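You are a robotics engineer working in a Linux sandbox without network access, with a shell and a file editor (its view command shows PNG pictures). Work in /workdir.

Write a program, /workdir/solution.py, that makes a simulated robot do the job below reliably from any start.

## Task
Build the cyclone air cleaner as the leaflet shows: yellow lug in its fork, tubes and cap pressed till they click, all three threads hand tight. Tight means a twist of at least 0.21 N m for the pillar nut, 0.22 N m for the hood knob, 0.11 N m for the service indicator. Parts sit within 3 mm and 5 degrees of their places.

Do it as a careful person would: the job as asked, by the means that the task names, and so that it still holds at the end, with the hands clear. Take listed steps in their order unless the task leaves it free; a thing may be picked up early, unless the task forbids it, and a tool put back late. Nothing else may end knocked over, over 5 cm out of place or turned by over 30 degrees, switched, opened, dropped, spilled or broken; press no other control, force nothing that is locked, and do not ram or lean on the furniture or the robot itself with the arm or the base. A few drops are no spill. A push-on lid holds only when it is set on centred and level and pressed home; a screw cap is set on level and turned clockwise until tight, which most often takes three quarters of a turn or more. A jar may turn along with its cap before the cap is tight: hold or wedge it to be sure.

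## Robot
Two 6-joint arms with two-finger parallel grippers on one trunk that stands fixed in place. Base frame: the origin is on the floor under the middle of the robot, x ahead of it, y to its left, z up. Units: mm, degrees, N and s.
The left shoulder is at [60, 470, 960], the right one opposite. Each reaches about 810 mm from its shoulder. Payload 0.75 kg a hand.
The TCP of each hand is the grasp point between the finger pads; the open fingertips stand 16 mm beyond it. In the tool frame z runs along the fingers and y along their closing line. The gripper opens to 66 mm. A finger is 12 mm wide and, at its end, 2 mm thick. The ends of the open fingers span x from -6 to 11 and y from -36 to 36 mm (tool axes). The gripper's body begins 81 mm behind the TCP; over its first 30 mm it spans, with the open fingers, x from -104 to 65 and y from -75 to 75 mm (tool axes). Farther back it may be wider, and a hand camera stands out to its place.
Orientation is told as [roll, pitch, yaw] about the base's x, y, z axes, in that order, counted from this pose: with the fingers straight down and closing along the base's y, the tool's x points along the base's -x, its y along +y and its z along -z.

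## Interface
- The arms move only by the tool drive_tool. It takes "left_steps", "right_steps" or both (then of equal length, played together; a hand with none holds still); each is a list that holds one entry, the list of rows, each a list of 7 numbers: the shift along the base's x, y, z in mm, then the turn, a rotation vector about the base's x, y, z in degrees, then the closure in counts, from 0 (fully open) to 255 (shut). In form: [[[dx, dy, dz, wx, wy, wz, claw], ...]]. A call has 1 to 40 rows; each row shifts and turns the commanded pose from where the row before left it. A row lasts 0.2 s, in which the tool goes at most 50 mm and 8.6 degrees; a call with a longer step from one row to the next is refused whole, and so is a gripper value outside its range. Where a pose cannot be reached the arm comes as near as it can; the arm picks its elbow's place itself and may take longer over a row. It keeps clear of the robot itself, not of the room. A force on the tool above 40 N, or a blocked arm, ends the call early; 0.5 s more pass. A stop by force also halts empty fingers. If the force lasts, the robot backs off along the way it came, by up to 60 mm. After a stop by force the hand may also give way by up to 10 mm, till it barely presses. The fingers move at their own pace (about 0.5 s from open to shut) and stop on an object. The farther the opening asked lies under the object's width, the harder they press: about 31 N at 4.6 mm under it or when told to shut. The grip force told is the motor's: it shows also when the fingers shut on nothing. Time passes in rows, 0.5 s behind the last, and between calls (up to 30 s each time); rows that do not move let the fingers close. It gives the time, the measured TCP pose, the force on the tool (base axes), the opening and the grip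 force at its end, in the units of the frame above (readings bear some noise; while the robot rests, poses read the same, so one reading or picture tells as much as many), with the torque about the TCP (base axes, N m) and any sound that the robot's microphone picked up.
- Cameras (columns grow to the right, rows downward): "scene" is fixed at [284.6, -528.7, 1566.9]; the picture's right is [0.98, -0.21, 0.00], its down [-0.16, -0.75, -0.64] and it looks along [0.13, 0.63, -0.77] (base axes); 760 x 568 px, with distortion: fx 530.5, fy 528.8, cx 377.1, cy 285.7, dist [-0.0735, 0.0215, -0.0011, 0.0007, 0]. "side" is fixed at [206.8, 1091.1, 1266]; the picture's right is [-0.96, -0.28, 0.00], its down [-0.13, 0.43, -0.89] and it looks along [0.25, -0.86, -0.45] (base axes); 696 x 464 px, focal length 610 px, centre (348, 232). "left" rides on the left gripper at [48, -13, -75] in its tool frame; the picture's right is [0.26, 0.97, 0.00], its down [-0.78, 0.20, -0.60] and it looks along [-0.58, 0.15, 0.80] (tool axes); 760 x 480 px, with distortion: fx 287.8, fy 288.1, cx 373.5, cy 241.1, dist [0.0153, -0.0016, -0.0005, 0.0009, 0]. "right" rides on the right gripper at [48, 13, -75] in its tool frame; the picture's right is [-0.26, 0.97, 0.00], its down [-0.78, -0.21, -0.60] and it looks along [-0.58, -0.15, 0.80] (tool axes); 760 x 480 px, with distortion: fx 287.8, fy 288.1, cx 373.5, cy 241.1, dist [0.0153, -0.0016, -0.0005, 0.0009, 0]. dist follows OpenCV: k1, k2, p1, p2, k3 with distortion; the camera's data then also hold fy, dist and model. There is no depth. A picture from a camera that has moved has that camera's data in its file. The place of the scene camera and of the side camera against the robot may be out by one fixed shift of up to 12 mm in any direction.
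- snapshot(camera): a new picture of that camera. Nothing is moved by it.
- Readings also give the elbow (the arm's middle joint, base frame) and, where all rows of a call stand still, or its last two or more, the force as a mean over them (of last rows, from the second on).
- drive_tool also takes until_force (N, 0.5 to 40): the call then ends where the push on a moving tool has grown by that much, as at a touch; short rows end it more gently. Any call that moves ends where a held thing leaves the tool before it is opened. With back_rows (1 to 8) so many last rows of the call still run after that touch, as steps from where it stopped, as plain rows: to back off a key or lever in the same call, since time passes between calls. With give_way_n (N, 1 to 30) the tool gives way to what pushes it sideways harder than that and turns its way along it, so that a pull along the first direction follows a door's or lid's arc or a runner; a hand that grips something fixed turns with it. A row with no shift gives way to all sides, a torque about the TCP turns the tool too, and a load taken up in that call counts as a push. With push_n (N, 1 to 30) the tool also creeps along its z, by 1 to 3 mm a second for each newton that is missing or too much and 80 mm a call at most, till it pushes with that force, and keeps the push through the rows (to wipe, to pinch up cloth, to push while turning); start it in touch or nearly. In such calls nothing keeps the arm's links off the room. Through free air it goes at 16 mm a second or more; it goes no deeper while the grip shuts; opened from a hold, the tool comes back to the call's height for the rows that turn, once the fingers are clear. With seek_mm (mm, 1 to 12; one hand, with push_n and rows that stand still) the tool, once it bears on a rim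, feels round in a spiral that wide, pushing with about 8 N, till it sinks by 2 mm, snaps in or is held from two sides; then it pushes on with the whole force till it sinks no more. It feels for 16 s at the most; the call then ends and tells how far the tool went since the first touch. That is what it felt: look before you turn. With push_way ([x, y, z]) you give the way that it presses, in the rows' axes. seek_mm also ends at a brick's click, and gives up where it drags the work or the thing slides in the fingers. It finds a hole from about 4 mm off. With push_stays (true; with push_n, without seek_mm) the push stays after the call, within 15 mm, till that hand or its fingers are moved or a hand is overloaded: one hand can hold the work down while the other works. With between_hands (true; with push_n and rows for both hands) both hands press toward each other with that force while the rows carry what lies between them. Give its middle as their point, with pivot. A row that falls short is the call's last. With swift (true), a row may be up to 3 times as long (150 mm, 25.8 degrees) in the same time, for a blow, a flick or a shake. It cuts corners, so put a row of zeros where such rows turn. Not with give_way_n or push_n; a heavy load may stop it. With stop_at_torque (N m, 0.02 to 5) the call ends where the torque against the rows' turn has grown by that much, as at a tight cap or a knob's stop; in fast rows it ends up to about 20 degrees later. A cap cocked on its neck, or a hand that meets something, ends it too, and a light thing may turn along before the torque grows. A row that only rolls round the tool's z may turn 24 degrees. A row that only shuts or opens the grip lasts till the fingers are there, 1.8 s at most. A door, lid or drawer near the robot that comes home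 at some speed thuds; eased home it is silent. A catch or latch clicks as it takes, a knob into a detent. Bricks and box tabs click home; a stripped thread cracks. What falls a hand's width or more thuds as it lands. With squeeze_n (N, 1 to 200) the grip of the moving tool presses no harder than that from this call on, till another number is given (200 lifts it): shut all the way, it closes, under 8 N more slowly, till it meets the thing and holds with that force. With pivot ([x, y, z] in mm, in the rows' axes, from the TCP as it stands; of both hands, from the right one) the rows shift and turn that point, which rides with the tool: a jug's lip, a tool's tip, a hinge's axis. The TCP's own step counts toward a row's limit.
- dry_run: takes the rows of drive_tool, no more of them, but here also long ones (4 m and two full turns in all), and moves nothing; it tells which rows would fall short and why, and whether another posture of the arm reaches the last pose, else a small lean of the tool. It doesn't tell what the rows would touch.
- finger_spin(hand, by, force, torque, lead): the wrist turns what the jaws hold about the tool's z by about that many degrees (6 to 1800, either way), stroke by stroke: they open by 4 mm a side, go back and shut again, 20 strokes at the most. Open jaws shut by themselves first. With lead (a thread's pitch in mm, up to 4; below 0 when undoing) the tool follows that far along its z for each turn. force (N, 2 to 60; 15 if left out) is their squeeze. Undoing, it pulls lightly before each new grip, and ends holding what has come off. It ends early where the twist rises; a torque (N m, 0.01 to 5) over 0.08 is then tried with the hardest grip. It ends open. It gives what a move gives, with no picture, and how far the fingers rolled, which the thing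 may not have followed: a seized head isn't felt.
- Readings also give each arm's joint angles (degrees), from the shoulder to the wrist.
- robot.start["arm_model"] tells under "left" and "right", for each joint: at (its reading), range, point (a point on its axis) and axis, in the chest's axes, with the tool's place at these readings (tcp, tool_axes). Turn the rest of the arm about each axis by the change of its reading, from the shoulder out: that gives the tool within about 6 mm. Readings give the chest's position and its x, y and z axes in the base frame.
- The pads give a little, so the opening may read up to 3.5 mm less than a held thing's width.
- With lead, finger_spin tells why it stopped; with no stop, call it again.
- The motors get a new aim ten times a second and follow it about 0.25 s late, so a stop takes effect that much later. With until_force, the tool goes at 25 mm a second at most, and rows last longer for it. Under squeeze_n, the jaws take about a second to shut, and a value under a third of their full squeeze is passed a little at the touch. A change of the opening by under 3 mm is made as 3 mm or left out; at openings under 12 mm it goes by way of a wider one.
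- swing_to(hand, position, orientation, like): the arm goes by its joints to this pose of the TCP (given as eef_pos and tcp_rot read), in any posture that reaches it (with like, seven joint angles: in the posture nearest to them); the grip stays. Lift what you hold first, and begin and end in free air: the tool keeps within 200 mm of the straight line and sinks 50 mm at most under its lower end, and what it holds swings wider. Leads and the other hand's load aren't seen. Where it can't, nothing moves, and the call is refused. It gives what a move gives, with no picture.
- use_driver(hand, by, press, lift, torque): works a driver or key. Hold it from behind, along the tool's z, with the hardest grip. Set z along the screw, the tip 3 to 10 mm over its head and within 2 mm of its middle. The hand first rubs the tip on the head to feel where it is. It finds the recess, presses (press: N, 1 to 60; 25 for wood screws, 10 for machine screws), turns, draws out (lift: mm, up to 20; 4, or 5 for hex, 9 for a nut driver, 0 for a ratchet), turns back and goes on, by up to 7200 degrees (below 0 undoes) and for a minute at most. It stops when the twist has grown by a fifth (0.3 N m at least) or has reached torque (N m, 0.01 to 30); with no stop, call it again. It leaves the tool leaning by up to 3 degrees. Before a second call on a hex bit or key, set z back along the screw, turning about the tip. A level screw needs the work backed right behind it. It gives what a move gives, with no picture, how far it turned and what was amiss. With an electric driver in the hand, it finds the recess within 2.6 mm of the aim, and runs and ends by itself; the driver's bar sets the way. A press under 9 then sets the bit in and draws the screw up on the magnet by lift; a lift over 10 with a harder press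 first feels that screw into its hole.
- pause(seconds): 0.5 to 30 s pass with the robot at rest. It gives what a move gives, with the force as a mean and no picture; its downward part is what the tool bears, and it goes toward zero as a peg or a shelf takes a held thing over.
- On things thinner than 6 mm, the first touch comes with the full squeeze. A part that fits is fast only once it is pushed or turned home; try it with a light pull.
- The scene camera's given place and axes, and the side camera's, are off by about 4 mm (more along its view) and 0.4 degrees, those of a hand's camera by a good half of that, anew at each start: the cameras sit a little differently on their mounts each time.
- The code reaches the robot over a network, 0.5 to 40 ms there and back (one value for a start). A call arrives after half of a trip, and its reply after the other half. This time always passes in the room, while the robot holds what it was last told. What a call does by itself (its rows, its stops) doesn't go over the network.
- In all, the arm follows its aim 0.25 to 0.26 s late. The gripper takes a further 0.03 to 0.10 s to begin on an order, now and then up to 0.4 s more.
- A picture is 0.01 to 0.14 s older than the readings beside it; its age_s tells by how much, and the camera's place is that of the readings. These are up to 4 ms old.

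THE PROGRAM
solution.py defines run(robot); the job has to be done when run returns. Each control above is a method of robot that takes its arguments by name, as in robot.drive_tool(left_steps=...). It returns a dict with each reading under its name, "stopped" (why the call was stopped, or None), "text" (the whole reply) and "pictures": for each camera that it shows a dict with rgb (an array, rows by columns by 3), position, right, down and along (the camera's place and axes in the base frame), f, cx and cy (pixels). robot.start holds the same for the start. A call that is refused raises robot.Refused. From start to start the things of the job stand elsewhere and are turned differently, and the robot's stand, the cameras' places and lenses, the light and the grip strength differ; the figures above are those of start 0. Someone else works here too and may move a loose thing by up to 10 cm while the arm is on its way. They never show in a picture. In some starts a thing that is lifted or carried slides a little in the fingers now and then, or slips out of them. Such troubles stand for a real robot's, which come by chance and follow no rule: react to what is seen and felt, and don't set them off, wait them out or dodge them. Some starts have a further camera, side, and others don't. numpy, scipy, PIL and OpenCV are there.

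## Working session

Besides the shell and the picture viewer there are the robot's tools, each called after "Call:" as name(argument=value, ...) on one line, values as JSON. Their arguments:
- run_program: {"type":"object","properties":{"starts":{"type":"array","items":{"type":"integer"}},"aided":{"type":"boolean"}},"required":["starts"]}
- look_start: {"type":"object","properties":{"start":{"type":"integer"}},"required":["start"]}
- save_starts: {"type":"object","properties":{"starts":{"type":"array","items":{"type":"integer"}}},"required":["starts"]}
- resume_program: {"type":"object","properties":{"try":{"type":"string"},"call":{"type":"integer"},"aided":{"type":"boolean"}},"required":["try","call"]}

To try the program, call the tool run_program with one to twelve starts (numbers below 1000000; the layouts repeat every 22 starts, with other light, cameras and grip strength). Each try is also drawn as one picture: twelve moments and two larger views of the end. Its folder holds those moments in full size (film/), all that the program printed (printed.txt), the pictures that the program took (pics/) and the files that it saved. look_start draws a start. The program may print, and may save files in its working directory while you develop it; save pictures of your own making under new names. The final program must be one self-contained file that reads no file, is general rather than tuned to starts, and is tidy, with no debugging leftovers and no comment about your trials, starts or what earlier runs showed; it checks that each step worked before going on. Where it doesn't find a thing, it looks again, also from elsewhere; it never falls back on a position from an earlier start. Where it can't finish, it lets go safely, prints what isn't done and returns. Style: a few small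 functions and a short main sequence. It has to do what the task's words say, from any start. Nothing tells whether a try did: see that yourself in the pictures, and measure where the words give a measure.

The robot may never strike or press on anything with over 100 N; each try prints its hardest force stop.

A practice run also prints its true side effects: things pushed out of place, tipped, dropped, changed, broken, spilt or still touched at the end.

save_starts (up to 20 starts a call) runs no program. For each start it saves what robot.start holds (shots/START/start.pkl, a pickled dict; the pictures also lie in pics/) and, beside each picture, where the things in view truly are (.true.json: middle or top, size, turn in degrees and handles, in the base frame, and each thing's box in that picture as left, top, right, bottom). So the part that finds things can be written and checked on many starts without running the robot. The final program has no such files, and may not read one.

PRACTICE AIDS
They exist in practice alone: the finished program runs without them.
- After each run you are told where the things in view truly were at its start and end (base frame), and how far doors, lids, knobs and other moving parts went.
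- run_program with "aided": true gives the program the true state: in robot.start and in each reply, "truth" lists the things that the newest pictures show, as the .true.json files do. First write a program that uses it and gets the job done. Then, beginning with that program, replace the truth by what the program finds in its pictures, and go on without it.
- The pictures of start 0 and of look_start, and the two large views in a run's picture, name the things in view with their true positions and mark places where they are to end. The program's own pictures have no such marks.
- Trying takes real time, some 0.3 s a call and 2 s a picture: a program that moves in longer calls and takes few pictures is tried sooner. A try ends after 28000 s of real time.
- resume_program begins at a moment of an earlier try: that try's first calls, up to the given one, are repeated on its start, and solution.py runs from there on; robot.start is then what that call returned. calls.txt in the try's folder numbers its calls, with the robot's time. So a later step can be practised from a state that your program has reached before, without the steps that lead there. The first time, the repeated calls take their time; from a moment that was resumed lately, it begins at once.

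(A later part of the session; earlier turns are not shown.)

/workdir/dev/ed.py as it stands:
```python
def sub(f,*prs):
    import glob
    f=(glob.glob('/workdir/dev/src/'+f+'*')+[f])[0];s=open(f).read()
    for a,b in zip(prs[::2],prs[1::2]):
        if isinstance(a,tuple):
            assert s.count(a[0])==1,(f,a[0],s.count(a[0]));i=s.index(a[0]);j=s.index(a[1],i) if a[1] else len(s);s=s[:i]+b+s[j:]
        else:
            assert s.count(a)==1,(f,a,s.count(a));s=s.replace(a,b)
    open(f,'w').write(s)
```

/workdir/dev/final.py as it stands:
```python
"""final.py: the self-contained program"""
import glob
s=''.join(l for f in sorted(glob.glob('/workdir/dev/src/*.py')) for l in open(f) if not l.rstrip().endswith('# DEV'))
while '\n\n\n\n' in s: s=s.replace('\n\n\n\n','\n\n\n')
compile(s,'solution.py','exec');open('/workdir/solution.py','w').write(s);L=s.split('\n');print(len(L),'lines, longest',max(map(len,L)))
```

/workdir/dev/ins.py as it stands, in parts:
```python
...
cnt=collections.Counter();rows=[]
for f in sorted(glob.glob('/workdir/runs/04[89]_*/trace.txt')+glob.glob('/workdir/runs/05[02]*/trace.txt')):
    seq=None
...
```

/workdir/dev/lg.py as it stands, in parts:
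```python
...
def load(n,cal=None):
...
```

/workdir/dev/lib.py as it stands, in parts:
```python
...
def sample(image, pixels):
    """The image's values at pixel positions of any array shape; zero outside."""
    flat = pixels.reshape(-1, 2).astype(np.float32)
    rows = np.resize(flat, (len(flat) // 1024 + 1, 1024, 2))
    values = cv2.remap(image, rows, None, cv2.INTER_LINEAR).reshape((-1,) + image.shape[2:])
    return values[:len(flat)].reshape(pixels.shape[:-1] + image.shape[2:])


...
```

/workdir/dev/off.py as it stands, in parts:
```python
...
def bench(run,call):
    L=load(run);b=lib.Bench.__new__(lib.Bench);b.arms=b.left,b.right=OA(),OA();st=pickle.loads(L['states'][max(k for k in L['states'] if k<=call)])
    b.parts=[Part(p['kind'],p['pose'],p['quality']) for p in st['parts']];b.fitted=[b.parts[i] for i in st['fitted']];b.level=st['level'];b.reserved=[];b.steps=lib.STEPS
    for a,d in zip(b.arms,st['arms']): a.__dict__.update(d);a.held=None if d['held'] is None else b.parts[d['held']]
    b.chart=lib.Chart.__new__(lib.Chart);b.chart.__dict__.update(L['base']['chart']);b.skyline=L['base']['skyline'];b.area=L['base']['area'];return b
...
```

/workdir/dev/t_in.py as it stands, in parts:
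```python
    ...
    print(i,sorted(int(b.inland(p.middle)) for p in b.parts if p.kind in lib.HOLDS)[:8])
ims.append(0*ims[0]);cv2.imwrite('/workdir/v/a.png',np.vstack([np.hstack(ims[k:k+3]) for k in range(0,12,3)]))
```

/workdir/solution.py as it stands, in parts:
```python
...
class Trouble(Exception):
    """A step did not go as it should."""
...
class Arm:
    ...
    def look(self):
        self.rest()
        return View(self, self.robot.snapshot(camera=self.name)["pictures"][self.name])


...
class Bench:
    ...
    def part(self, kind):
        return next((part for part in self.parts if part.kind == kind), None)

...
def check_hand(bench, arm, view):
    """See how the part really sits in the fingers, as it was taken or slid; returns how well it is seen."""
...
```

```bash
cd /workdir/dev; for r in 118 119; do echo "== $r"; grep -B11 -A1 "TROUBLE the nut slipped" ../runs/052_start$r/trace.txt | sed 's/  */ /g; s/\[ /[/g; s/\[[^]]*\] \[[^]]*\] nut/nut/' | cut -c1-150; grep "SEARCH.*nut" ../runs/052_start$r/trace.txt | cut -c1-150; done; echo == 68; grep -v '^   #' ../runs/052_start68/trace.txt | grep -B70 -m1 "TROUBLE the nut does" | sed -n '/FETCH/,$p' | sed 's/  */ /g; s/\[ /[/g; s/\[[^]]*\] \[[^]]*\] nut/nut/' | cut -c1-150 | head -24
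```

```text
== 118
 #743 876s drive l 3 [-2.5 -1.8 -9.5] p [449.8 568. 780. ] F [-2. -2. 1.] Mz -0.02 gap 40.8 
 #744 878s drive l 3 [-5.8 -23.3 -17.1] p [447.1 545.9 764.6] F [0. -0. 1.] Mz -0.05 gap 40.8 
 #745 879s drive l 3 [4.8 6.7 8.1] p [448.2 548. 765.7] F [-1. -2. 1.] Mz 0.0 gap 40.8 
 #746 880s drive l 1 [0. 0. 0.] p [448.3 548.1 765.7] F [0. -0. -0.] Mz -0.02 gap 29.1 {'squeeze_n': 200} 
 gap 29.1 grasp off [-0. -0. 0.8 0.1 0. -0. ]
 #747 881s drive l 5 [-2.2 -2.9 56.4] p [446.8 546.9 814.7] F [3. 1. -3.] Mz 0.06 gap 29.1 
#748 swing_to REFUSED it found no way there; nothing moved
refused [-30.4 45.1 84.6 40.8 94.2 -142.7] [-23.5 34.9 87.2 16.3 92. 24.2]
 #749 883s swing l p [428.7 550.9 831.1] F [-3. -1. -1.] Mz -0.03 gap 29.1 
 #750 884s swing l p [420.9 557.2 834.4] F [2. 1. 0.] Mz -0.05 gap 0.0 {'stopped': 'stopped (left hand): the held thing left the tool; the commanded p
 #751 886s drive l 1 [0. 0. 0.] p [421.3 557.2 834. ] F [1. 0. 0.] Mz -0.01 gap 65.8 
TROUBLE the nut slipped out of the fingers
 #752 887s swing l p [440.7 580.4 962.2] F [0. 0. -1.] Mz 0.03 gap 65.8 
--
 #769 923s drive l 3 [-4.2 0.9 -23.3] p [379.8 479.1 790.4] F [0. 0. 1.] Mz -0.02 gap 40.8 
 #770 924s drive l 3 [-3.8 -3.3 -25.6] p [374.4 477.6 765.5] F [1. -0. 2.] Mz -0.03 gap 40.8 
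 #771 926s drive l 3 [4.3 2.5 1.1] p [374.7 479.1 763.3] F [-1. 0. 1.] Mz 0.0 gap 40.8 
 #772 927s drive l 3 [4.5 -2.1 9.2] p [375.8 478.7 765.2] F [1. 0. -1.] Mz -0.04 gap 40.8 
 #773 928s drive l 1 [0. 0. 0.] p [376.6 478.4 766. ] F [-1. 0. -1.] Mz 0.03 gap 29.1 {'squeeze_n': 200} 
 gap 29.1 grasp off [0.2 0.1 1.2 0. 0.1 0.2]
 inland [70. 0. 50.] gain 58
 #774 929s drive l 3 [0.3 0.8 29.7] p [376.1 478.2 793.5] F [1. -0. -3.] Mz -0.03 gap 29.1 
 #775 930s drive l 8 [66.6 0.1 14.9] p [423.8 478. 807.3] F [-3. 1. 1.] Mz 0.05 gap 0.0 {'stopped': 'stopped in row 6 (left hand): the held thing left
 #776 931s swing l p [423.8 478.1 807.4] F [-0. 1. -0.] Mz 0.0 gap 0.0 
 #777 932s drive l 1 [0. 0. 0.] p [423.9 478.1 807.5] F [-1. 0. -0.] Mz -0.04 gap 65.8 
TROUBLE the nut slipped out of the fingers
 #778 934s swing l p [424.6 450.8 962.8] F [-0. -0. -1.] Mz 0.06 gap 65.8 
SEARCH nut [337.6 458.5 753.6] tilt 97.5 yaw 27.8 q 0.38 TRUE nut [335.0, 461.0, 749.0] yaw -62.0 tilt 98
SEARCH nut [360.3 454.6 754.3] tilt 98.4 yaw 18.0 q 0.33 TRUE nut [357.0, 459.0, 751.0] yaw -62.0 tilt 97
SEARCH ALL nut [359.5 455.6 753.5] tilt 96.7 yaw 27.7 q 0.35
== 119
 #917 1102s drive r 3 [-2.6 -9.1 -21.8] p [437.8 -232.6 785.2] F [0. 0. 1.] Mz -0.01 gap 41.0 
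 #918 1103s drive r 3 [-3. -10.6 -24. ] p [435.7 -239.4 769.5] F [1. 4. 17.] Mz -0.11 gap 41.4 
 #919 1104s drive r 3 [-0.5 -0.4 -1.2] p [435.8 -239.2 769.5] F [-1. 1. 18.] Mz 0.0 gap 41.4 
 #920 1105s drive r 3 [-0.1 -0.8 -1.1] p [435.8 -239.2 769.5] F [0. 3. 20.] Mz -0.03 gap 41.4 
 #921 1106s drive r 3 [-0. -0.8 -1. ] p [435.7 -239.3 769.5] F [-1. 3. 20.] Mz -0.04 gap 41.0 
 #922 1107s drive r 3 [0. -0.7 -0.9] p [435.6 -239.3 769.5] F [1. 3. 21.] Mz -0.03 gap 41.0 
 #923 1108s drive r 1 [0. 0. 0.] p [429.5 -237.1 769.1] F [-5. 2. 24.] Mz 0.04 gap 27.0 {'squeeze_n': 200} 
 gap 27.0 grasp off [1.6 -5.7 10. -0.4 0.3 1. ]
 #924 1110s drive r 6 [0.2 15.1 78.5] p [429.2 -236.2 794.7] F [1. 1. -0.] Mz 0.0 gap 0.0 {'stopped': 'stopped in row 3 (right hand): the held thing l
 #925 1111s swing r p [429.1 -236.2 794.8] F [-1. -1. -0.] Mz 0.02 gap 0.0 
 #926 1112s drive r 1 [0. 0. 0.] p [429.2 -236.1 795. ] F [-0. 0. -1.] Mz 0.0 gap 65.9 
TROUBLE the nut slipped out of the fingers
 #927 1114s swing r p [413.5 -216.9 964.7] F [3. 2. -0.] Mz 0.0 gap 65.9 
SEARCH nut [ 451.4 -221.   751.5] tilt 97.9 yaw -103.0 q 0.35 TRUE nut [457.0, -216.0, 751.0] yaw 1.0 tilt 97
== 68
FETCH nut [339.2 -135. 751.2] tilt 97.1 yaw 94.7 q 0.41 cost inf lean 0
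PARK nut [339.2 -135. 751.2] tilt 97.1 yaw 94.7 q 0.41 left cost 19.1 lean 120 skew 0 ends 0 [486.8 475.7 755.2] tilt 97
 hover q 0.40 [0.2 0.5 -0.7] TRUE nut [331.0, -132.0, 750.0] yaw -142.0 tilt 97
 gap 29.3 grasp off [0.3 3.8 0.4 -0.1 -0.2 -0.2]
 inland [70. 0. 50.] gain 70
in hand q 0.37 0.51 nut [499. 528.2 789.4] tilt 97.4 yaw -91.1 q 0.51 TRUE nut [489.0, 530.0, 788.0] yaw 27.0 tilt 97
 down [1.5 0.2 2.2 0.3 -0.1 -0. ] [-4.6 -0.1 7. ]
FETCH nut [497.6 528.2 751.2] tilt 96.6 yaw -99.4 q 0.41 cost inf lean 0
PARK nut [497.6 528.2 751.2] tilt 96.6 yaw -99.4 q 0.41 left cost 6.5 lean 38 skew 0 ends 0 [388. 456. 740.7] tilt 0
 hover q 0.50 [0.4 1.4 0.2] TRUE nut [487.0, 530.0, 750.0] yaw 23.0 tilt 97
 gap 29.3 grasp off [0.1 0.5 1. 0. 0.1 0.4]
#452 swing_to REFUSED it found no way there; nothing moved
refused [-22.7 43. 79.6 45.2 99.1 -134.9] [-11.6 27.2 102. 20.9 84.7 28.7]
in hand q 0.18 0.26 nut [389.1 454.1 829.8] tilt 1.1 yaw -130.1 q 0.26 TRUE nut [378.0, 456.0, 829.0] yaw 63.0 tilt 3
 down [0.3 -0. -0.1 0.2 0.1 -0.1] [-2.7 0.2 4.4]
FETCH nut [388.4 455.8 794.1] tilt 0.2 yaw -130.1 q 0.41 cost 0.6 lean 0
 hover q 0.46 [-0.5 0.3 -0.1] TRUE nut [379.0, 458.0, 793.0] yaw 63.0 tilt 0
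 gap 28.9 grasp off [-0. -0.1 -0.1 -0.1 0. 0. ]
 inland [70. 0. 50.] gain 64
in hand q 0.18 0.30 nut [471.6 277.1 928.1] tilt 2.0 yaw -68.0 q 0.30 TRUE nut [463.0, 282.0, 914.0] yaw 120.0 tilt 2
 follow canister q 0.63 [-0.7 0.1 0. ]
 lowered [1.6 2.5 15.8 0. -0.3 0. ] wanted 13 [-0.4 1.6 12.2] 6.8
in hand q 0.24 0.31 nut [474.5 281.1 921.5] tilt 4.6 yaw -67.8 q 0.31 TRUE nut [466.0, 286.0, 908.0] yaw 116.0 tilt 4
 lowered [1.4 0. 16.1 -0. -0.3 -0.2] wanted 14 [-0.1 0.4 12. ] 6.8
```

```bash
cd /workdir/dev; export OMP_NUM_THREADS=1 OPENBLAS_NUM_THREADS=1; python - <<'E'
from ed import sub
sub('80','''    arm, base, above = bench.left, bench.part(step.base), step.above
''','''    arm, base, above, doubts = bench.left, bench.part(step.base), step.above, 0
''','''            check_hand(bench, arm, arm.look())
    raise Trouble(f"the {step.kind} does not go in")''','''            doubts += check_hand(bench, arm, arm.look()) < 0.25 or arm.gap < 12
            if doubts > 3:
                raise Trouble(f"the {step.kind} has shifted in the fingers")
    raise Trouble(f"the {step.kind} does not go in")''')
E
python final.py; cp ../solution.py final_v2.py; diff final_v1.py final_v2.py | grep -c '^[<>]'; grep -n "note(\|true(\|tell(\|DEV\|global\|open(" ../solution.py; cd ..; python -c "import solution"; rm -rf __pycache__
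```

```text
1944 lines, longest 125
49
```

Call:
run_program(starts=[134,135,136,137,138,139,140,141,142,143,144,145])

```text
start 134: the program ran to its end; ended at 1513 s after 1243 calls; force stops 0; side effects: none; picture: runs/053_start134/film.png
truly, at the start (base frame, mm): cleaner canister middle [577.0, 213.0, 794.0], turned 169.0 degrees; safety element middle [336.0, 285.0, 769.0], turned 165.0 degrees; main element middle [412.0, 495.0, 782.0], turned -103.0 degrees; sealing washer middle [383.0, -150.0, 768.0], turned -90.0 degrees; cyclone head middle [614.0, 479.0, 786.0], turned -64.0 degrees; rain hood middle [615.0, -65.0, 758.0], turned -90.0 degrees; pillar nut middle [331.0, -132.0, 750.0], turned -142.0 degrees; hood knob middle [505.0, -313.0, 758.0], turned -3.0 degrees; service indicator middle [382.0, -38.0, 773.0], turned -66.0 degrees; transit cap middle [535.0, -337.0, 747.0], turned -175.0 degrees; swirl tube middle [479.0, 63.0, 752.0], turned 59.0 degrees; swirl tube middle [326.0, -21.0, 752.0], turned 44.0 degrees; swirl tube middle [617.0, -187.0, 752.0], turned -119.0 degrees; swirl tube middle [591.0, 76.0, 752.0], turned -2.0 degrees; swirl tube middle [312.0, -245.0, 752.0], turned 138.0 degrees; swirl tube middle [382.0, 144.0, 753.0], turned 107.0 degrees
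truly, at the end (base frame, mm): cleaner canister middle [448.0, 292.0, 794.0], turned 176.0 degrees; safety element middle [448.0, 289.0, 777.0], turned 129.0 degrees; main element middle [448.0, 290.0, 790.0], turned -128.0 degrees; sealing washer middle [447.0, 288.0, 834.0], turned -164.0 degrees; cyclone head middle [449.0, 293.0, 864.0], turned 177.0 degrees; rain hood middle [448.0, 288.0, 914.0], turned 41.0 degrees; pillar nut middle [448.0, 289.0, 890.0], turned 70.0 degrees; hood knob middle [448.0, 289.0, 943.0], turned 59.0 degrees; service indicator middle [561.0, 281.0, 799.0], turned -17.0 degrees; transit cap middle [338.0, 296.0, 798.0], turned -29.0 degrees; swirl tube middle [470.0, 246.0, 877.0], turned -92.0 degrees; swirl tube middle [475.0, 328.0, 877.0], turned 99.0 degrees; swirl tube middle [402.0, 291.0, 877.0], turned -149.0 degrees; swirl tube middle [423.0, 249.0, 877.0], turned -67.0 degrees; swirl tube middle [428.0, 331.0, 877.0], turned 141.0 degrees; swirl tube middle [496.0, 286.0, 877.0], turned 57.0 degrees
The air cleaner is built.

start 135: the program ran to its end; ended at 1616 s after 1192 calls; force stops 1, the hardest at 45 N; side effects: none; picture: runs/053_start135/film.png
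truly, at the start (base frame, mm): cleaner canister middle [621.0, 195.0, 794.0], turned -88.0 degrees; safety element middle [453.0, 316.0, 769.0], turned -60.0 degrees; main element middle [441.0, 619.0, 782.0], turned 173.0 degrees; sealing washer middle [446.0, -90.0, 760.0], turned -74.0 degrees; cyclone head middle [636.0, 464.0, 786.0], turned 85.0 degrees; rain hood middle [665.0, -65.0, 758.0], turned -90.0 degrees; pillar nut middle [502.0, -293.0, 751.0], turned 2.0 degrees; hood knob middle [580.0, -301.0, 751.0], turned 72.0 degrees; service indicator middle [497.0, -153.0, 773.0], turned -13.0 degrees; transit cap middle [659.0, -220.0, 747.0], turned 31.0 degrees; swirl tube middle [374.0, 18.0, 752.0], turned -142.0 degrees; swirl tube middle [434.0, 189.0, 752.0], turned -104.0 degrees; swirl tube middle [422.0, 127.0, 752.0], turned 45.0 degrees; swirl tube middle [369.0, 86.0, 752.0], turned 67.0 degrees; swirl tube middle [582.0, -5.0, 752.0], turned -5.0 degrees; swirl tube middle [479.0, 134.0, 753.0], turned -114.0 degrees
truly, at the end (base frame, mm): cleaner canister middle [502.0, 284.0, 794.0], turned -94.0 degrees; safety element middle [506.0, 283.0, 777.0], turned -67.0 degrees; main element middle [506.0, 284.0, 790.0], turned 133.0 degrees; sealing washer middle [505.0, 284.0, 834.0], turned 11.0 degrees; cyclone head middle [460.0, 301.0, 896.0], turned 39.0 degrees; rain hood middle [673.0, 681.0, 758.0], turned -160.0 degrees; pillar nut middle [505.0, 284.0, 890.0], turned 88.0 degrees; hood knob middle [580.0, -301.0, 751.0], turned 72.0 degrees; service indicator middle [514.0, 396.0, 799.0], turned -105.0 degrees; transit cap middle [497.0, 174.0, 798.0], turned 44.0 degrees; swirl tube middle [423.0, 289.0, 866.0], turned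 -173.0 degrees; swirl tube middle [445.0, 328.0, 853.0], turned -139.0 degrees; swirl tube middle [457.0, 295.0, 940.0], turned 27.0 degrees; swirl tube middle [478.0, 334.0, 927.0], turned 35.0 degrees; swirl tube middle [429.0, 272.0, 910.0], turned 49.0 degrees; swirl tube middle [472.0, 351.0, 883.0], turned 40.0 degrees
Trouble: the hood has shifted in the fingers.
Trouble: the head is nowhere to be seen.
Trouble: the head is nowhere to be seen.
Trouble: the head is nowhere to be seen.
Trouble: the head is nowhere to be seen.
Trouble: the head is nowhere to be seen.
Trouble: the head is nowhere to be seen.
Not done: hood, knob.

start 136: the program ran to its end; ended at 2130 s after 1538 calls; force stops 0; side effects: none; picture: runs/053_start136/film.png
truly, at the start (base frame, mm): cleaner canister middle [556.0, 197.0, 794.0], turned 135.0 degrees; safety element middle [363.0, 512.0, 769.0], turned -33.0 degrees; main element middle [427.0, 665.0, 782.0], turned -97.0 degrees; sealing washer middle [383.0, -150.0, 768.0], turned -90.0 degrees; cyclone head middle [638.0, 475.0, 786.0], turned 167.0 degrees; rain hood middle [615.0, -65.0, 758.0], turned -90.0 degrees; pillar nut middle [329.0, -300.0, 749.0], turned -92.0 degrees; hood knob middle [616.0, -298.0, 758.0], turned -88.0 degrees; service indicator middle [317.0, -160.0, 754.0], turned 178.0 degrees; transit cap middle [565.0, -291.0, 747.0], turned 11.0 degrees; swirl tube middle [512.0, -166.0, 752.0], turned -26.0 degrees; swirl tube middle [385.0, -93.0, 773.0], turned -112.0 degrees; swirl tube middle [310.0, 218.0, 752.0], turned -177.0 degrees; swirl tube middle [352.0, 278.0, 752.0], turned -115.0 degrees; swirl tube middle [315.0, 142.0, 753.0], turned 27.0 degrees;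 swirl tube middle [644.0, -185.0, 753.0], turned -101.0 degrees
truly, at the end (base frame, mm): cleaner canister middle [494.0, 343.0, 794.0], turned 135.0 degrees; safety element middle [491.0, 341.0, 777.0], turned -59.0 degrees; main element middle [491.0, 341.0, 790.0], turned -141.0 degrees; sealing washer middle [491.0, 341.0, 834.0], turned -168.0 degrees; cyclone head middle [496.0, 345.0, 864.0], turned 134.0 degrees; rain hood middle [615.0, -65.0, 758.0], turned -90.0 degrees; pillar nut middle [492.0, 341.0, 890.0], turned -29.0 degrees; hood knob middle [616.0, -298.0, 758.0], turned -88.0 degrees; service indicator middle [571.0, 261.0, 799.0], turned 28.0 degrees; transit cap middle [414.0, 419.0, 798.0], turned 146.0 degrees; swirl tube middle [446.0, 330.0, 877.0], turned 137.0 degrees; swirl tube middle [538.0, 353.0, 877.0], turned 177.0 degrees; swirl tube middle [525.0, 308.0, 877.0], turned -84.0 degrees; swirl tube middle [505.0, 387.0, 877.0], turned 106.0 degrees; swirl tube middle [479.0, 296.0, 877.0], turned -140.0 degrees; swirl tube middle [531.0, 266.0, 767.0], turned 79.0 degrees
Trouble: the tube slipped out of the fingers.
Trouble: the tube is nowhere to be seen.
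Trouble: the tube is nowhere to be seen.
Trouble: the tube is nowhere to be seen.
Trouble: the tube is nowhere to be seen.
Trouble: the tube is nowhere to be seen.
Trouble: the tube is nowhere to be seen.
Not done: tube, hood, knob.

start 137: the program ran to its end; ended at 1862 s after 1549 calls; force stops 1, the hardest at 56 N; side effects: none; picture: runs/053_start137/film.png
truly, at the start (base frame, mm): cleaner canister middle [537.0, 150.0, 794.0], turned -90.0 degrees; safety element middle [399.0, 415.0, 769.0], turned 126.0 degrees; main element middle [377.0, 266.0, 782.0], turned -23.0 degrees; sealing washer middle [383.0, -200.0, 768.0], turned -90.0 degrees; cyclone head middle [630.0, 482.0, 786.0], turned -121.0 degrees; rain hood middle [615.0, -115.0, 758.0], turned -90.0 degrees; pillar nut middle [502.0, -223.0, 750.0], turned 49.0 degrees; hood knob middle [574.0, -314.0, 751.0], turned -13.0 degrees; service indicator middle [327.0, -305.0, 754.0], turned -14.0 degrees; transit cap middle [642.0, -255.0, 747.0], turned -50.0 degrees; swirl tube middle [653.0, 114.0, 752.0], turned 125.0 degrees; swirl tube middle [370.0, 3.0, 752.0], turned -90.0 degrees; swirl tube middle [401.0, 103.0, 752.0], turned -158.0 degrees; swirl tube middle [353.0, 67.0, 752.0], turned -13.0 degrees; swirl tube middle [423.0, 22.0, 753.0], turned -125.0 degrees; swirl tube middle [317.0, -51.0, 753.0], turned 16.0 degrees
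truly, at the end (base frame, mm): 
Trouble: the hood slipped out of the fingers.
Trouble: the hood has shifted in the fingers.
Trouble: the hood is nowhere to be seen.
Trouble: the hood is nowhere to be seen.
Trouble: the hood is nowhere to be seen.
Trouble: the hood is nowhere to be seen.
Trouble: the hood is nowhere to be seen.
Not done: hood, knob.

start 138: the program ran to its end; ended at 1333 s after 1114 calls; force stops 0; side effects: none; picture: runs/053_start138/film.png
truly, at the start (base frame, mm): cleaner canister middle [522.0, 196.0, 794.0], turned -74.0 degrees; safety element middle [420.0, 405.0, 769.0], turned 65.0 degrees; main element middle [434.0, 546.0, 782.0], turned 19.0 degrees; sealing washer middle [333.0, -150.0, 768.0], turned -89.0 degrees; cyclone head middle [615.0, 507.0, 786.0], turned 80.0 degrees; rain hood middle [548.0, -61.0, 758.0], turned -90.0 degrees; pillar nut middle [442.0, 58.0, 752.0], turned -69.0 degrees; hood knob middle [573.0, -243.0, 751.0], turned -20.0 degrees; service indicator middle [481.0, -263.0, 754.0], turned 74.0 degrees; transit cap middle [345.0, -316.0, 747.0], turned 135.0 degrees; swirl tube middle [279.0, -17.0, 752.0], turned -176.0 degrees; swirl tube middle [271.0, 62.0, 752.0], turned -3.0 degrees; swirl tube middle [358.0, 201.0, 752.0], turned -55.0 degrees; swirl tube middle [352.0, 287.0, 752.0], turned -99.0 degrees; swirl tube middle [375.0, 85.0, 752.0], turned -72.0 degrees; swirl tube middle [618.0, -179.0, 753.0], turned 144.0 degrees
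truly, at the end (base frame, mm): cleaner canister middle [488.0, 230.0, 794.0], turned -76.0 degrees; safety element middle [491.0, 231.0, 777.0], turned 50.0 degrees; main element middle [491.0, 230.0, 790.0], turned -17.0 degrees; sealing washer middle [490.0, 266.0, 828.0], turned -78.0 degrees; cyclone head middle [615.0, 507.0, 786.0], turned 80.0 degrees; rain hood middle [548.0, -61.0, 758.0], turned -90.0 degrees; pillar nut middle [527.0, 613.0, 751.0], turned 24.0 degrees; hood knob middle [573.0, -243.0, 751.0], turned -20.0 degrees; service indicator middle [464.0, 341.0, 799.0], turned 16.0 degrees; transit cap middle [517.0, 124.0, 798.0], turned -1.0 degrees; swirl tube middle [279.0, -17.0, 752.0], turned -176.0 degrees; swirl tube middle [271.0, 62.0, 752.0], turned -3.0 degrees; swirl tube middle [611.0, 362.0, 752.0], turned 71.0 degrees; swirl tube middle [311.0, 623.0, 752.0], turned -49.0 degrees; swirl tube middle [371.0, 86.0, 752.0], turned -69.0 degrees; swirl tube middle [618.0, -179.0, 753.0], turned 144.0 degrees
Looking: the washer slipped out of the fingers.
Trouble: the washer is not in its place.
Trouble: the washer is nowhere to be seen.
Trouble: the washer is nowhere to be seen.
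Trouble: the washer is nowhere to be seen.
Trouble: the washer is nowhere to be seen.
Trouble: the washer is nowhere to be seen.
Trouble: the washer is nowhere to be seen.
Not done: washer, nut, head, tube, tube, tube, tube, tube, tube, hood, knob.

start 139: the program ran to its end; ended at 1704 s after 1427 calls; force stops 0; side effects: none; picture: runs/053_start139/film.png
truly, at the start (base frame, mm): cleaner canister middle [603.0, 150.0, 794.0], turned 113.0 degrees; safety element middle [419.0, 259.0, 769.0], turned -1.0 degrees; main element middle [443.0, 522.0, 782.0], turned 164.0 degrees; sealing washer middle [400.0, -218.0, 760.0], turned -76.0 degrees; cyclone head middle [641.0, 436.0, 786.0], turned 84.0 degrees; rain hood middle [585.0, -112.0, 758.0], turned -93.0 degrees; pillar nut middle [346.0, 36.0, 751.0], turned 74.0 degrees; hood knob middle [328.0, -198.0, 751.0], turned -22.0 degrees; service indicator middle [329.0, -63.0, 754.0], turned -174.0 degrees; transit cap middle [628.0, -266.0, 747.0], turned -94.0 degrees; swirl tube middle [306.0, -317.0, 752.0], turned -151.0 degrees; swirl tube middle [457.0, -319.0, 752.0], turned -20.0 degrees; swirl tube middle [387.0, 190.0, 752.0], turned 77.0 degrees; swirl tube middle [522.0, -257.0, 752.0], turned -40.0 degrees; swirl tube middle [397.0, -318.0, 753.0], turned -130.0 degrees; swirl tube middle [580.0, -336.0, 753.0], turned -160.0 degrees
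truly, at the end (base frame, mm): cleaner canister middle [477.0, 251.0, 794.0], turned 105.0 degrees; safety element middle [474.0, 251.0, 777.0], turned -6.0 degrees; main element middle [473.0, 250.0, 790.0], turned 121.0 degrees; sealing washer middle [474.0, 251.0, 834.0], turned -153.0 degrees; cyclone head middle [479.0, 252.0, 864.0], turned 105.0 degrees; rain hood middle [474.0, 251.0, 914.0], turned -136.0 degrees; pillar nut middle [474.0, 251.0, 890.0], turned -155.0 degrees; hood knob middle [474.0, 251.0, 943.0], turned 169.0 degrees; service indicator middle [503.0, 141.0, 799.0], turned -147.0 degrees; transit cap middle [445.0, 357.0, 798.0], turned -47.0 degrees; swirl tube middle [486.0, 205.0, 877.0], turned 32.0 degrees; swirl tube middle [462.0, 296.0, 877.0], turned 130.0 degrees; swirl tube middle [520.0, 238.0, 877.0], turned 88.0 degrees; swirl tube middle [441.0, 217.0, 877.0], turned -123.0 degrees; swirl tube middle [508.0, 283.0, 877.0], turned 78.0 degrees; swirl tube middle [429.0, 263.0, 877.0], turned -161.0 degrees
Trouble: the safety element slipped out of the fingers.
Trouble: the head slipped out of the fingers.
The air cleaner is built.

start 140: the program ran to its end; ended at 1791 s after 1441 calls; force stops 1, the hardest at 55 N; side effects: none; picture: runs/053_start140/film.png
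truly, at the start (base frame, mm): cleaner canister middle [579.0, 225.0, 794.0], turned -74.0 degrees; safety element middle [367.0, 458.0, 769.0], turned 131.0 degrees; main element middle [401.0, 588.0, 782.0], turned 51.0 degrees; sealing washer middle [412.0, -207.0, 760.0], turned -85.0 degrees; cyclone head middle [610.0, 512.0, 786.0], turned -17.0 degrees; rain hood middle [615.0, -65.0, 758.0], turned -90.0 degrees; pillar nut middle [313.0, -2.0, 751.0], turned -166.0 degrees; hood knob middle [606.0, -238.0, 751.0], turned -150.0 degrees; service indicator middle [335.0, -66.0, 754.0], turned 4.0 degrees; transit cap middle [512.0, -315.0, 747.0], turned 106.0 degrees; swirl tube middle [506.0, -16.0, 752.0], turned 16.0 degrees; swirl tube middle [332.0, -119.0, 752.0], turned 173.0 degrees; swirl tube middle [421.0, 78.0, 752.0], turned 35.0 degrees; swirl tube middle [363.0, 159.0, 752.0], turned -131.0 degrees; swirl tube middle [496.0, -131.0, 753.0], turned 165.0 degrees; swirl tube middle [322.0, -214.0, 753.0], turned 94.0 degrees
truly, at the end (base frame, mm): cleaner canister middle [488.0, 316.0, 794.0], turned -78.0 degrees; safety element middle [491.0, 316.0, 777.0], turned 104.0 degrees; main element middle [492.0, 317.0, 790.0], turned 1.0 degrees; sealing washer middle [490.0, 317.0, 834.0], turned -55.0 degrees; cyclone head middle [485.0, 317.0, 864.0], turned -77.0 degrees; rain hood middle [491.0, 317.0, 914.0], turned 81.0 degrees; pillar nut middle [491.0, 317.0, 890.0], turned 57.0 degrees; hood knob middle [491.0, 317.0, 943.0], turned 103.0 degrees; service indicator middle [468.0, 428.0, 799.0], turned 32.0 degrees; transit cap middle [513.0, 209.0, 798.0], turned -60.0 degrees; swirl tube middle [525.0, 350.0, 877.0], turned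 92.0 degrees; swirl tube middle [455.0, 286.0, 877.0], turned -125.0 degrees; swirl tube middle [500.0, 272.0, 877.0], turned -102.0 degrees; swirl tube middle [535.0, 304.0, 877.0], turned 95.0 degrees; swirl tube middle [445.0, 332.0, 877.0], turned -163.0 degrees; swirl tube middle [480.0, 363.0, 877.0], turned 130.0 degrees
Trouble: the hood has shifted in the fingers.
The air cleaner is built.

start 141: the program ran to its end; ended at 1520 s after 1276 calls; force stops 0; side effects: none; picture: runs/053_start141/film.png
truly, at the start (base frame, mm): cleaner canister middle [538.0, 310.0, 794.0], turned -168.0 degrees; safety element middle [411.0, 137.0, 769.0], turned 80.0 degrees; main element middle [294.0, 361.0, 782.0], turned 107.0 degrees; sealing washer middle [333.0, -150.0, 768.0], turned -90.0 degrees; cyclone head middle [574.0, 553.0, 786.0], turned -7.0 degrees; rain hood middle [565.0, -65.0, 758.0], turned -90.0 degrees; pillar nut middle [449.0, -212.0, 750.0], turned 154.0 degrees; hood knob middle [487.0, -274.0, 751.0], turned 57.0 degrees; service indicator middle [365.0, -279.0, 754.0], turned -98.0 degrees; transit cap middle [562.0, -280.0, 747.0], turned 164.0 degrees; swirl tube middle [298.0, 196.0, 752.0], turned -48.0 degrees; swirl tube middle [600.0, 106.0, 752.0], turned 7.0 degrees; swirl tube middle [269.0, -81.0, 752.0], turned -3.0 degrees; swirl tube middle [268.0, -6.0, 752.0], turned 111.0 degrees; swirl tube middle [300.0, 60.0, 753.0], turned 92.0 degrees; swirl tube middle [434.0, 64.0, 753.0], turned -140.0 degrees
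truly, at the end (base frame, mm): cleaner canister middle [491.0, 349.0, 794.0], turned -168.0 degrees; safety element middle [492.0, 346.0, 777.0], turned 101.0 degrees; main element middle [493.0, 345.0, 790.0], turned 117.0 degrees; sealing washer middle [493.0, 346.0, 834.0], turned 8.0 degrees; cyclone head middle [492.0, 351.0, 864.0], turned -168.0 degrees; rain hood middle [492.0, 347.0, 914.0], turned -86.0 degrees; pillar nut middle [492.0, 346.0, 890.0], turned 79.0 degrees; hood knob middle [492.0, 346.0, 943.0], turned 55.0 degrees; service indicator middle [603.0, 368.0, 799.0], turned 81.0 degrees; transit cap middle [384.0, 324.0, 798.0], turned -173.0 degrees; swirl tube middle [539.0, 356.0, 877.0], turned 95.0 degrees; swirl tube middle [478.0, 301.0, 877.0], turned -92.0 degrees; swirl tube middle [447.0, 336.0, 877.0], turned -139.0 degrees; swirl tube middle [508.0, 391.0, 877.0], turned 104.0 degrees; swirl tube middle [524.0, 311.0, 877.0], turned -75.0 degrees; swirl tube middle [462.0, 381.0, 877.0], turned 146.0 degrees
Trouble: the tube is held the wrong way up.
The air cleaner is built.

start 142: the program ran to its end; ended at 1694 s after 1432 calls; force stops 0; side effects: none; picture: runs/053_start142/film.png
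truly, at the start (base frame, mm): cleaner canister middle [586.0, 238.0, 794.0], turned -174.0 degrees; safety element middle [374.0, 327.0, 769.0], turned -119.0 degrees; main element middle [397.0, 464.0, 782.0], turned -18.0 degrees; sealing washer middle [396.0, -191.0, 760.0], turned -79.0 degrees; cyclone head middle [612.0, 484.0, 786.0], turned -163.0 degrees; rain hood middle [623.0, 23.0, 758.0], turned -66.0 degrees; pillar nut middle [399.0, 142.0, 751.0], turned 119.0 degrees; hood knob middle [411.0, -20.0, 769.0], turned 117.0 degrees; service indicator middle [330.0, -246.0, 754.0], turned 92.0 degrees; transit cap middle [642.0, -147.0, 747.0], turned -171.0 degrees; swirl tube middle [324.0, -40.0, 752.0], turned -143.0 degrees; swirl tube middle [311.0, 44.0, 752.0], turned -175.0 degrees; swirl tube middle [426.0, 74.0, 752.0], turned -16.0 degrees; swirl tube middle [503.0, -313.0, 752.0], turned -75.0 degrees; swirl tube middle [370.0, 195.0, 752.0], turned 162.0 degrees; swirl tube middle [379.0, -279.0, 753.0], turned -163.0 degrees
truly, at the end (base frame, mm): cleaner canister middle [455.0, 273.0, 794.0], turned -177.0 degrees; safety element middle [455.0, 270.0, 777.0], turned -127.0 degrees; main element middle [456.0, 270.0, 790.0], turned -49.0 degrees; sealing washer middle [456.0, 270.0, 834.0], turned 173.0 degrees; cyclone head middle [456.0, 275.0, 864.0], turned -176.0 degrees; rain hood middle [455.0, 271.0, 914.0], turned -167.0 degrees; pillar nut middle [455.0, 270.0, 890.0], turned 63.0 degrees; hood knob middle [455.0, 270.0, 943.0], turned -115.0 degrees; service indicator middle [568.0, 276.0, 799.0], turned 62.0 degrees; transit cap middle [345.0, 265.0, 798.0], turned -118.0 degrees; swirl tube middle [435.0, 228.0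, 877.0], turned -104.0 degrees; swirl tube middle [476.0, 312.0, 877.0], turned -38.0 degrees; swirl tube middle [482.0, 231.0, 877.0], turned -103.0 degrees; swirl tube middle [409.0, 267.0, 877.0], turned -131.0 degrees; swirl tube middle [503.0, 273.0, 877.0], turned 87.0 degrees; swirl tube middle [430.0, 309.0, 877.0], turned 115.0 degrees
The air cleaner is built.

start 143: the program ran to its end; ended at 1658 s after 1376 calls; force stops 0; side effects: none; picture: runs/053_start143/film.png
truly, at the start (base frame, mm): cleaner canister middle [555.0, 144.0, 794.0], turned -121.0 degrees; safety element middle [364.0, 215.0, 769.0], turned 89.0 degrees; main element middle [348.0, 454.0, 782.0], turned 169.0 degrees; sealing washer middle [333.0, -200.0, 768.0], turned -90.0 degrees; cyclone head middle [549.0, 414.0, 786.0], turned 86.0 degrees; rain hood middle [565.0, -115.0, 758.0], turned -90.0 degrees; pillar nut middle [447.0, -184.0, 750.0], turned 38.0 degrees; hood knob middle [285.0, 70.0, 751.0], turned -101.0 degrees; service indicator middle [341.0, -341.0, 754.0], turned -152.0 degrees; transit cap middle [598.0, -265.0, 747.0], turned -104.0 degrees; swirl tube middle [514.0, -229.0, 752.0], turned 158.0 degrees; swirl tube middle [443.0, -345.0, 752.0], turned -19.0 degrees; swirl tube middle [284.0, 19.0, 752.0], turned 118.0 degrees; swirl tube middle [326.0, 134.0, 752.0], turned 102.0 degrees; swirl tube middle [395.0, -92.0, 773.0], turned -90.0 degrees; swirl tube middle [449.0, -68.0, 752.0], turned 171.0 degrees
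truly, at the end (base frame, mm): cleaner canister middle [460.0, 180.0, 794.0], turned -127.0 degrees; safety element middle [462.0, 178.0, 777.0], turned 93.0 degrees; main element middle [462.0, 177.0, 790.0], turned 142.0 degrees; sealing washer middle [462.0, 178.0, 834.0], turned -59.0 degrees; cyclone head middle [458.0, 180.0, 864.0], turned -127.0 degrees; rain hood middle [462.0, 177.0, 914.0], turned -12.0 degrees; pillar nut middle [462.0, 178.0, 890.0], turned 174.0 degrees; hood knob middle [462.0, 178.0, 943.0], turned 34.0 degrees; service indicator middle [530.0, 268.0, 799.0], turned 16.0 degrees; transit cap middle [396.0, 90.0, 798.0], turned -17.0 degrees; swirl tube middle [491.0, 215.0, 877.0], turned 86.0 degrees; swirl tube middle [415.0, 183.0, 877.0], turned 7.0 degrees; swirl tube middle [433.0, 140.0, 877.0], turned 166.0 degrees; swirl tube middle [509.0, 171.0, 877.0], turned 85.0 degrees; swirl tube middle [480.0, 134.0, 877.0], turned 27.0 degrees; swirl tube middle [444.0, 221.0, 877.0], turned 124.0 degrees
The air cleaner is built.

start 144: the program ran to its end; ended at 1537 s after 1265 calls; force stops 1, the hardest at 40 N; side effects: none; picture: runs/053_start144/film.png
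truly, at the start (base frame, mm): cleaner canister middle [567.0, 196.0, 794.0], turned 101.0 degrees; safety element middle [367.0, 411.0, 769.0], turned -49.0 degrees; main element middle [431.0, 537.0, 782.0], turned -25.0 degrees; sealing washer middle [383.0, -150.0, 768.0], turned -90.0 degrees; cyclone head middle [602.0, 481.0, 786.0], turned 14.0 degrees; rain hood middle [593.0, -76.0, 758.0], turned -90.0 degrees; pillar nut middle [447.0, -150.0, 803.0], turned -90.0 degrees; hood knob middle [513.0, -270.0, 751.0], turned 137.0 degrees; service indicator middle [446.0, -294.0, 754.0], turned 165.0 degrees; transit cap middle [527.0, -213.0, 747.0], turned -161.0 degrees; swirl tube middle [375.0, 116.0, 752.0], turned 43.0 degrees; swirl tube middle [325.0, -93.0, 753.0], turned -38.0 degrees; swirl tube middle [386.0, -284.0, 752.0], turned 87.0 degrees; swirl tube middle [419.0, 208.0, 752.0], turned 32.0 degrees; swirl tube middle [603.0, -215.0, 752.0], turned 141.0 degrees; swirl tube middle [388.0, 71.0, 752.0], turned 70.0 degrees
truly, at the end (base frame, mm): cleaner canister middle [497.0, 260.0, 794.0], turned 101.0 degrees; safety element middle [494.0, 259.0, 777.0], turned -68.0 degrees; main element middle [495.0, 259.0, 790.0], turned -64.0 degrees; sealing washer middle [494.0, 259.0, 834.0], turned 64.0 degrees; cyclone head middle [499.0, 261.0, 864.0], turned 101.0 degrees; rain hood middle [495.0, 259.0, 914.0], turned -107.0 degrees; pillar nut middle [494.0, 259.0, 890.0], turned -155.0 degrees; hood knob middle [494.0, 259.0, 943.0], turned -148.0 degrees; service indicator middle [515.0, 148.0, 799.0], turned -151.0 degrees; transit cap middle [474.0, 367.0, 798.0], turned 19.0 degrees; swirl tube middle [503.0, 213.0, 877.0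], turned -97.0 degrees; swirl tube middle [459.0, 229.0, 877.0], turned -128.0 degrees; swirl tube middle [486.0, 306.0, 877.0], turned 125.0 degrees; swirl tube middle [539.0, 244.0, 877.0], turned 84.0 degrees; swirl tube middle [450.0, 275.0, 877.0], turned 4.0 degrees; swirl tube middle [530.0, 290.0, 877.0], turned 7.0 degrees
Trouble: the hood slipped out of the fingers.
The air cleaner is built.

start 145: the program ran to its end; ended at 1546 s after 1259 calls; force stops 0; side effects: none; picture: runs/053_start145/film.png
truly, at the start (base frame, mm): cleaner canister middle [600.0, 209.0, 794.0], turned 129.0 degrees; safety element middle [365.0, 405.0, 769.0], turned -82.0 degrees; main element middle [405.0, 604.0, 782.0], turned -167.0 degrees; sealing washer middle [383.0, -150.0, 768.0], turned -90.0 degrees; cyclone head middle [640.0, 574.0, 786.0], turned -27.0 degrees; rain hood middle [597.0, -67.0, 758.0], turned -90.0 degrees; pillar nut middle [412.0, -303.0, 751.0], turned -171.0 degrees; hood knob middle [318.0, -30.0, 751.0], turned 39.0 degrees; service indicator middle [352.0, -276.0, 754.0], turned 12.0 degrees; transit cap middle [522.0, -240.0, 747.0], turned -65.0 degrees; swirl tube middle [316.0, 54.0, 752.0], turned -89.0 degrees; swirl tube middle [597.0, -272.0, 752.0], turned 110.0 degrees; swirl tube middle [401.0, 127.0, 752.0], turned 134.0 degrees; swirl tube middle [409.0, 294.0, 752.0], turned 116.0 degrees; swirl tube middle [623.0, -193.0, 753.0], turned -72.0 degrees; swirl tube middle [391.0, 53.0, 752.0], turned -86.0 degrees
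truly, at the end (base frame, mm): cleaner canister middle [515.0, 392.0, 794.0], turned 131.0 degrees; safety element middle [512.0, 390.0, 777.0], turned -82.0 degrees; main element middle [512.0, 390.0, 790.0], turned 163.0 degrees; sealing washer middle [512.0, 390.0, 834.0], turned 81.0 degrees; cyclone head middle [517.0, 394.0, 864.0], turned 130.0 degrees; rain hood middle [513.0, 390.0, 914.0], turned 1.0 degrees; pillar nut middle [513.0, 390.0, 890.0], turned 146.0 degrees; hood knob middle [513.0, 390.0, 943.0], turned 147.0 degrees; service indicator middle [586.0, 304.0, 799.0], turned 108.0 degrees; transit cap middle [441.0, 474.0, 798.0], turned 55.0 degrees; swirl tube middle [544.0, 355.0, 877.0], turned -78.0 degrees; swirl tube middle [467.0, 382.0, 877.0], turned -140.0 degrees; swirl tube middle [560.0, 399.0, 877.0], turned 103.0 degrees; swirl tube middle [529.0, 435.0, 877.0], turned 103.0 degrees; swirl tube middle [483.0, 426.0, 877.0], turned 154.0 degrees; swirl tube middle [497.0, 346.0, 877.0], turned -97.0 degrees
The air cleaner is built.
```

```bash
cd /workdir/dev; cat > pics.py <<'E'
"""pics.py run list | pics.py run n n n ... : sheet of the program's own pictures"""
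import glob,cv2,numpy as np,os,json,sys
d='/workdir/runs/'+sys.argv[1].replace('_','_start')
n=lambda f:int(os.path.basename(f).split('_')[0])
fs=sorted(glob.glob(d+'/pics/*.png'),key=n)
if sys.argv[2]=='list':
    for f in fs:
        if int(sys.argv[3])<=n(f)<=int(sys.argv[4]):
            j=f[:-4]+'.json';print(n(f),f.split('_')[-1][0],np.round(json.load(open(j)).get('position',0)).astype(int) if os.path.exists(j) else '',end='; ')
else:
    ims=[]
    for k in sys.argv[2:]:
        f=next(f for f in fs if n(f)>=int(k));im=cv2.resize(cv2.imread(f),(494,312),interpolation=cv2.INTER_AREA);cv2.putText(im,os.path.basename(f),(5,20),0,0.6,(0,255,255),2);ims.append(im)
    while len(ims)%3: ims.append(0*ims[0])
    cv2.imwrite('/workdir/v/a.png',np.vstack([np.hstack(ims[i:i+3]) for i in range(0,len(ims),3)]))
E
python pics.py 053_135 list 1050 1260; echo; echo; python pics.py 053_137 list 1150 1420
```

```text
1061 l [ 472  301 1029]; 1068 l [472 301 996]; 1075 l [472 302 996]; 1095 l [ 439  241 1077]; 1098 l [ 466  395 1054]; 1102 r [ 510 -148  892]; 1111 r [ 504 -137  869]; 1120 l [350  34 945]; 1131 l [ 436  250 1050]; 1148 l [ 438  249 1001]; 1163 l [ 435  246 1008]; 1172 l [ 433  253 1005]; 1184 l [ 436  244 1007]; 1190 l [598 571 867]; 1198 l [ 360  270 1102]; 1201 l [ 485  467 1064]; 1204 l [ 369  126 1076]; 1208 l [ 359  269 1102]; 1211 l [ 485  467 1063]; 1214 l [ 370  127 1077]; 1217 l [ 360  270 1102]; 1220 l [ 485  467 1064]; 1223 l [ 369  126 1077]; 1227 l [ 359  269 1102]; 1230 l [ 486  467 1064]; 1233 l [ 370  126 1077]; 1236 l [ 359  269 1102]; 1239 l [ 485  467 1063]; 1242 l [ 370  126 1077]; 1246 l [ 359  270 1102]; 1249 l [ 485  467 1064]; 1252 l [ 370  126 1077]; 

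1150 l [340  24 946]; 1162 l [ 417  370 1057]; 1174 l [ 416  374 1037]; 1182 l [ 412  369 1039]; 1194 l [ 415  376 1037]; 1203 l [ 413  370 1035]; 1210 l [530  99 872]; 1218 l [ 372  181 1090]; 1221 l [ 363  489 1074]; 1224 l [ 558  499 1092]; 1227 l [494 149 969]; 1230 l [ 464  144 1007]; 1234 l [359 182 841]; 1239 l [589 277 971]; 1243 l [412 -20 968]; 1246 l [ 290  732 1014]; 1249 l [ 435  181 1175]; 1252 l [ 289  561 1150]; 1255 l [ 468  504 1133]; 1258 l [ 187  606 1209]; 1261 l [ 215  202 1147]; 1264 l [ 447  403 1110]; 1267 l [ 558  263 1139]; 1270 l [ 234  285 1161]; 1273 l [ 539  547 1189]; 1277 r [ 500 -472 1164]; 1280 r [ 530 -150 1073]; 1283 r [ 353 -442 1080]; 1286 r [ 403 -434 1004]; 1289 r [ 408 -343 1197]; 1292 r [ 193 -377 1208]; 1295 r [ 410 -173 1158]; 1298 r [ 196 -222 1124]; 1301 r [ 452 -380 1106]; 1304 r [ 402    3 1022]; 1308 l [ 457  101 1017]; 1312 l [589 278 968]; 1317 l [358 181 841]; 1320 l [412 -20 967]; 1323 l [ 290  732 1015]; 1326 l [ 435  182 1175]; 1329 l [ 288  560 1150]; 1332 l [ 469  504 1133]; 1335 l [ 187  605 1209]; 1338 l [ 215  202 1147]; 1341 l [ 446  402 1109]; 1344 l [ 558  263 1139]; 1347 l [ 234  285 1161]; 1350 l [ 539  547 1189]; 1354 r [ 500 -473 1164]; 1357 r [ 530 -150 1071]; 1360 r [ 352 -441 1080]; 1363 r [ 403 -433 1005]; 1366 r [ 408 -343 1197]; 1369 r [ 193 -377 1209]; 1372 r [ 410 -172 1157]; 1375 r [ 196 -222 1124]; 1378 r [ 452 -380 1106]; 1381 r [ 402    3 1023]; 1386 l [ 457  101 1017]; 1389 l [588 278 968]; 1394 l [358 181 841]; 1397 l [414 -19 968]; 1400 l [ 290  732 1014]; 1403 l [ 435  181 1174]; 1406 l [ 289  560 1150]; 1409 l [ 468  504 1133]; 1412 l [ 187  606 1208]; 1415 l [ 215  202 1147]; 1418 l [ 446  402 1109]; 
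```

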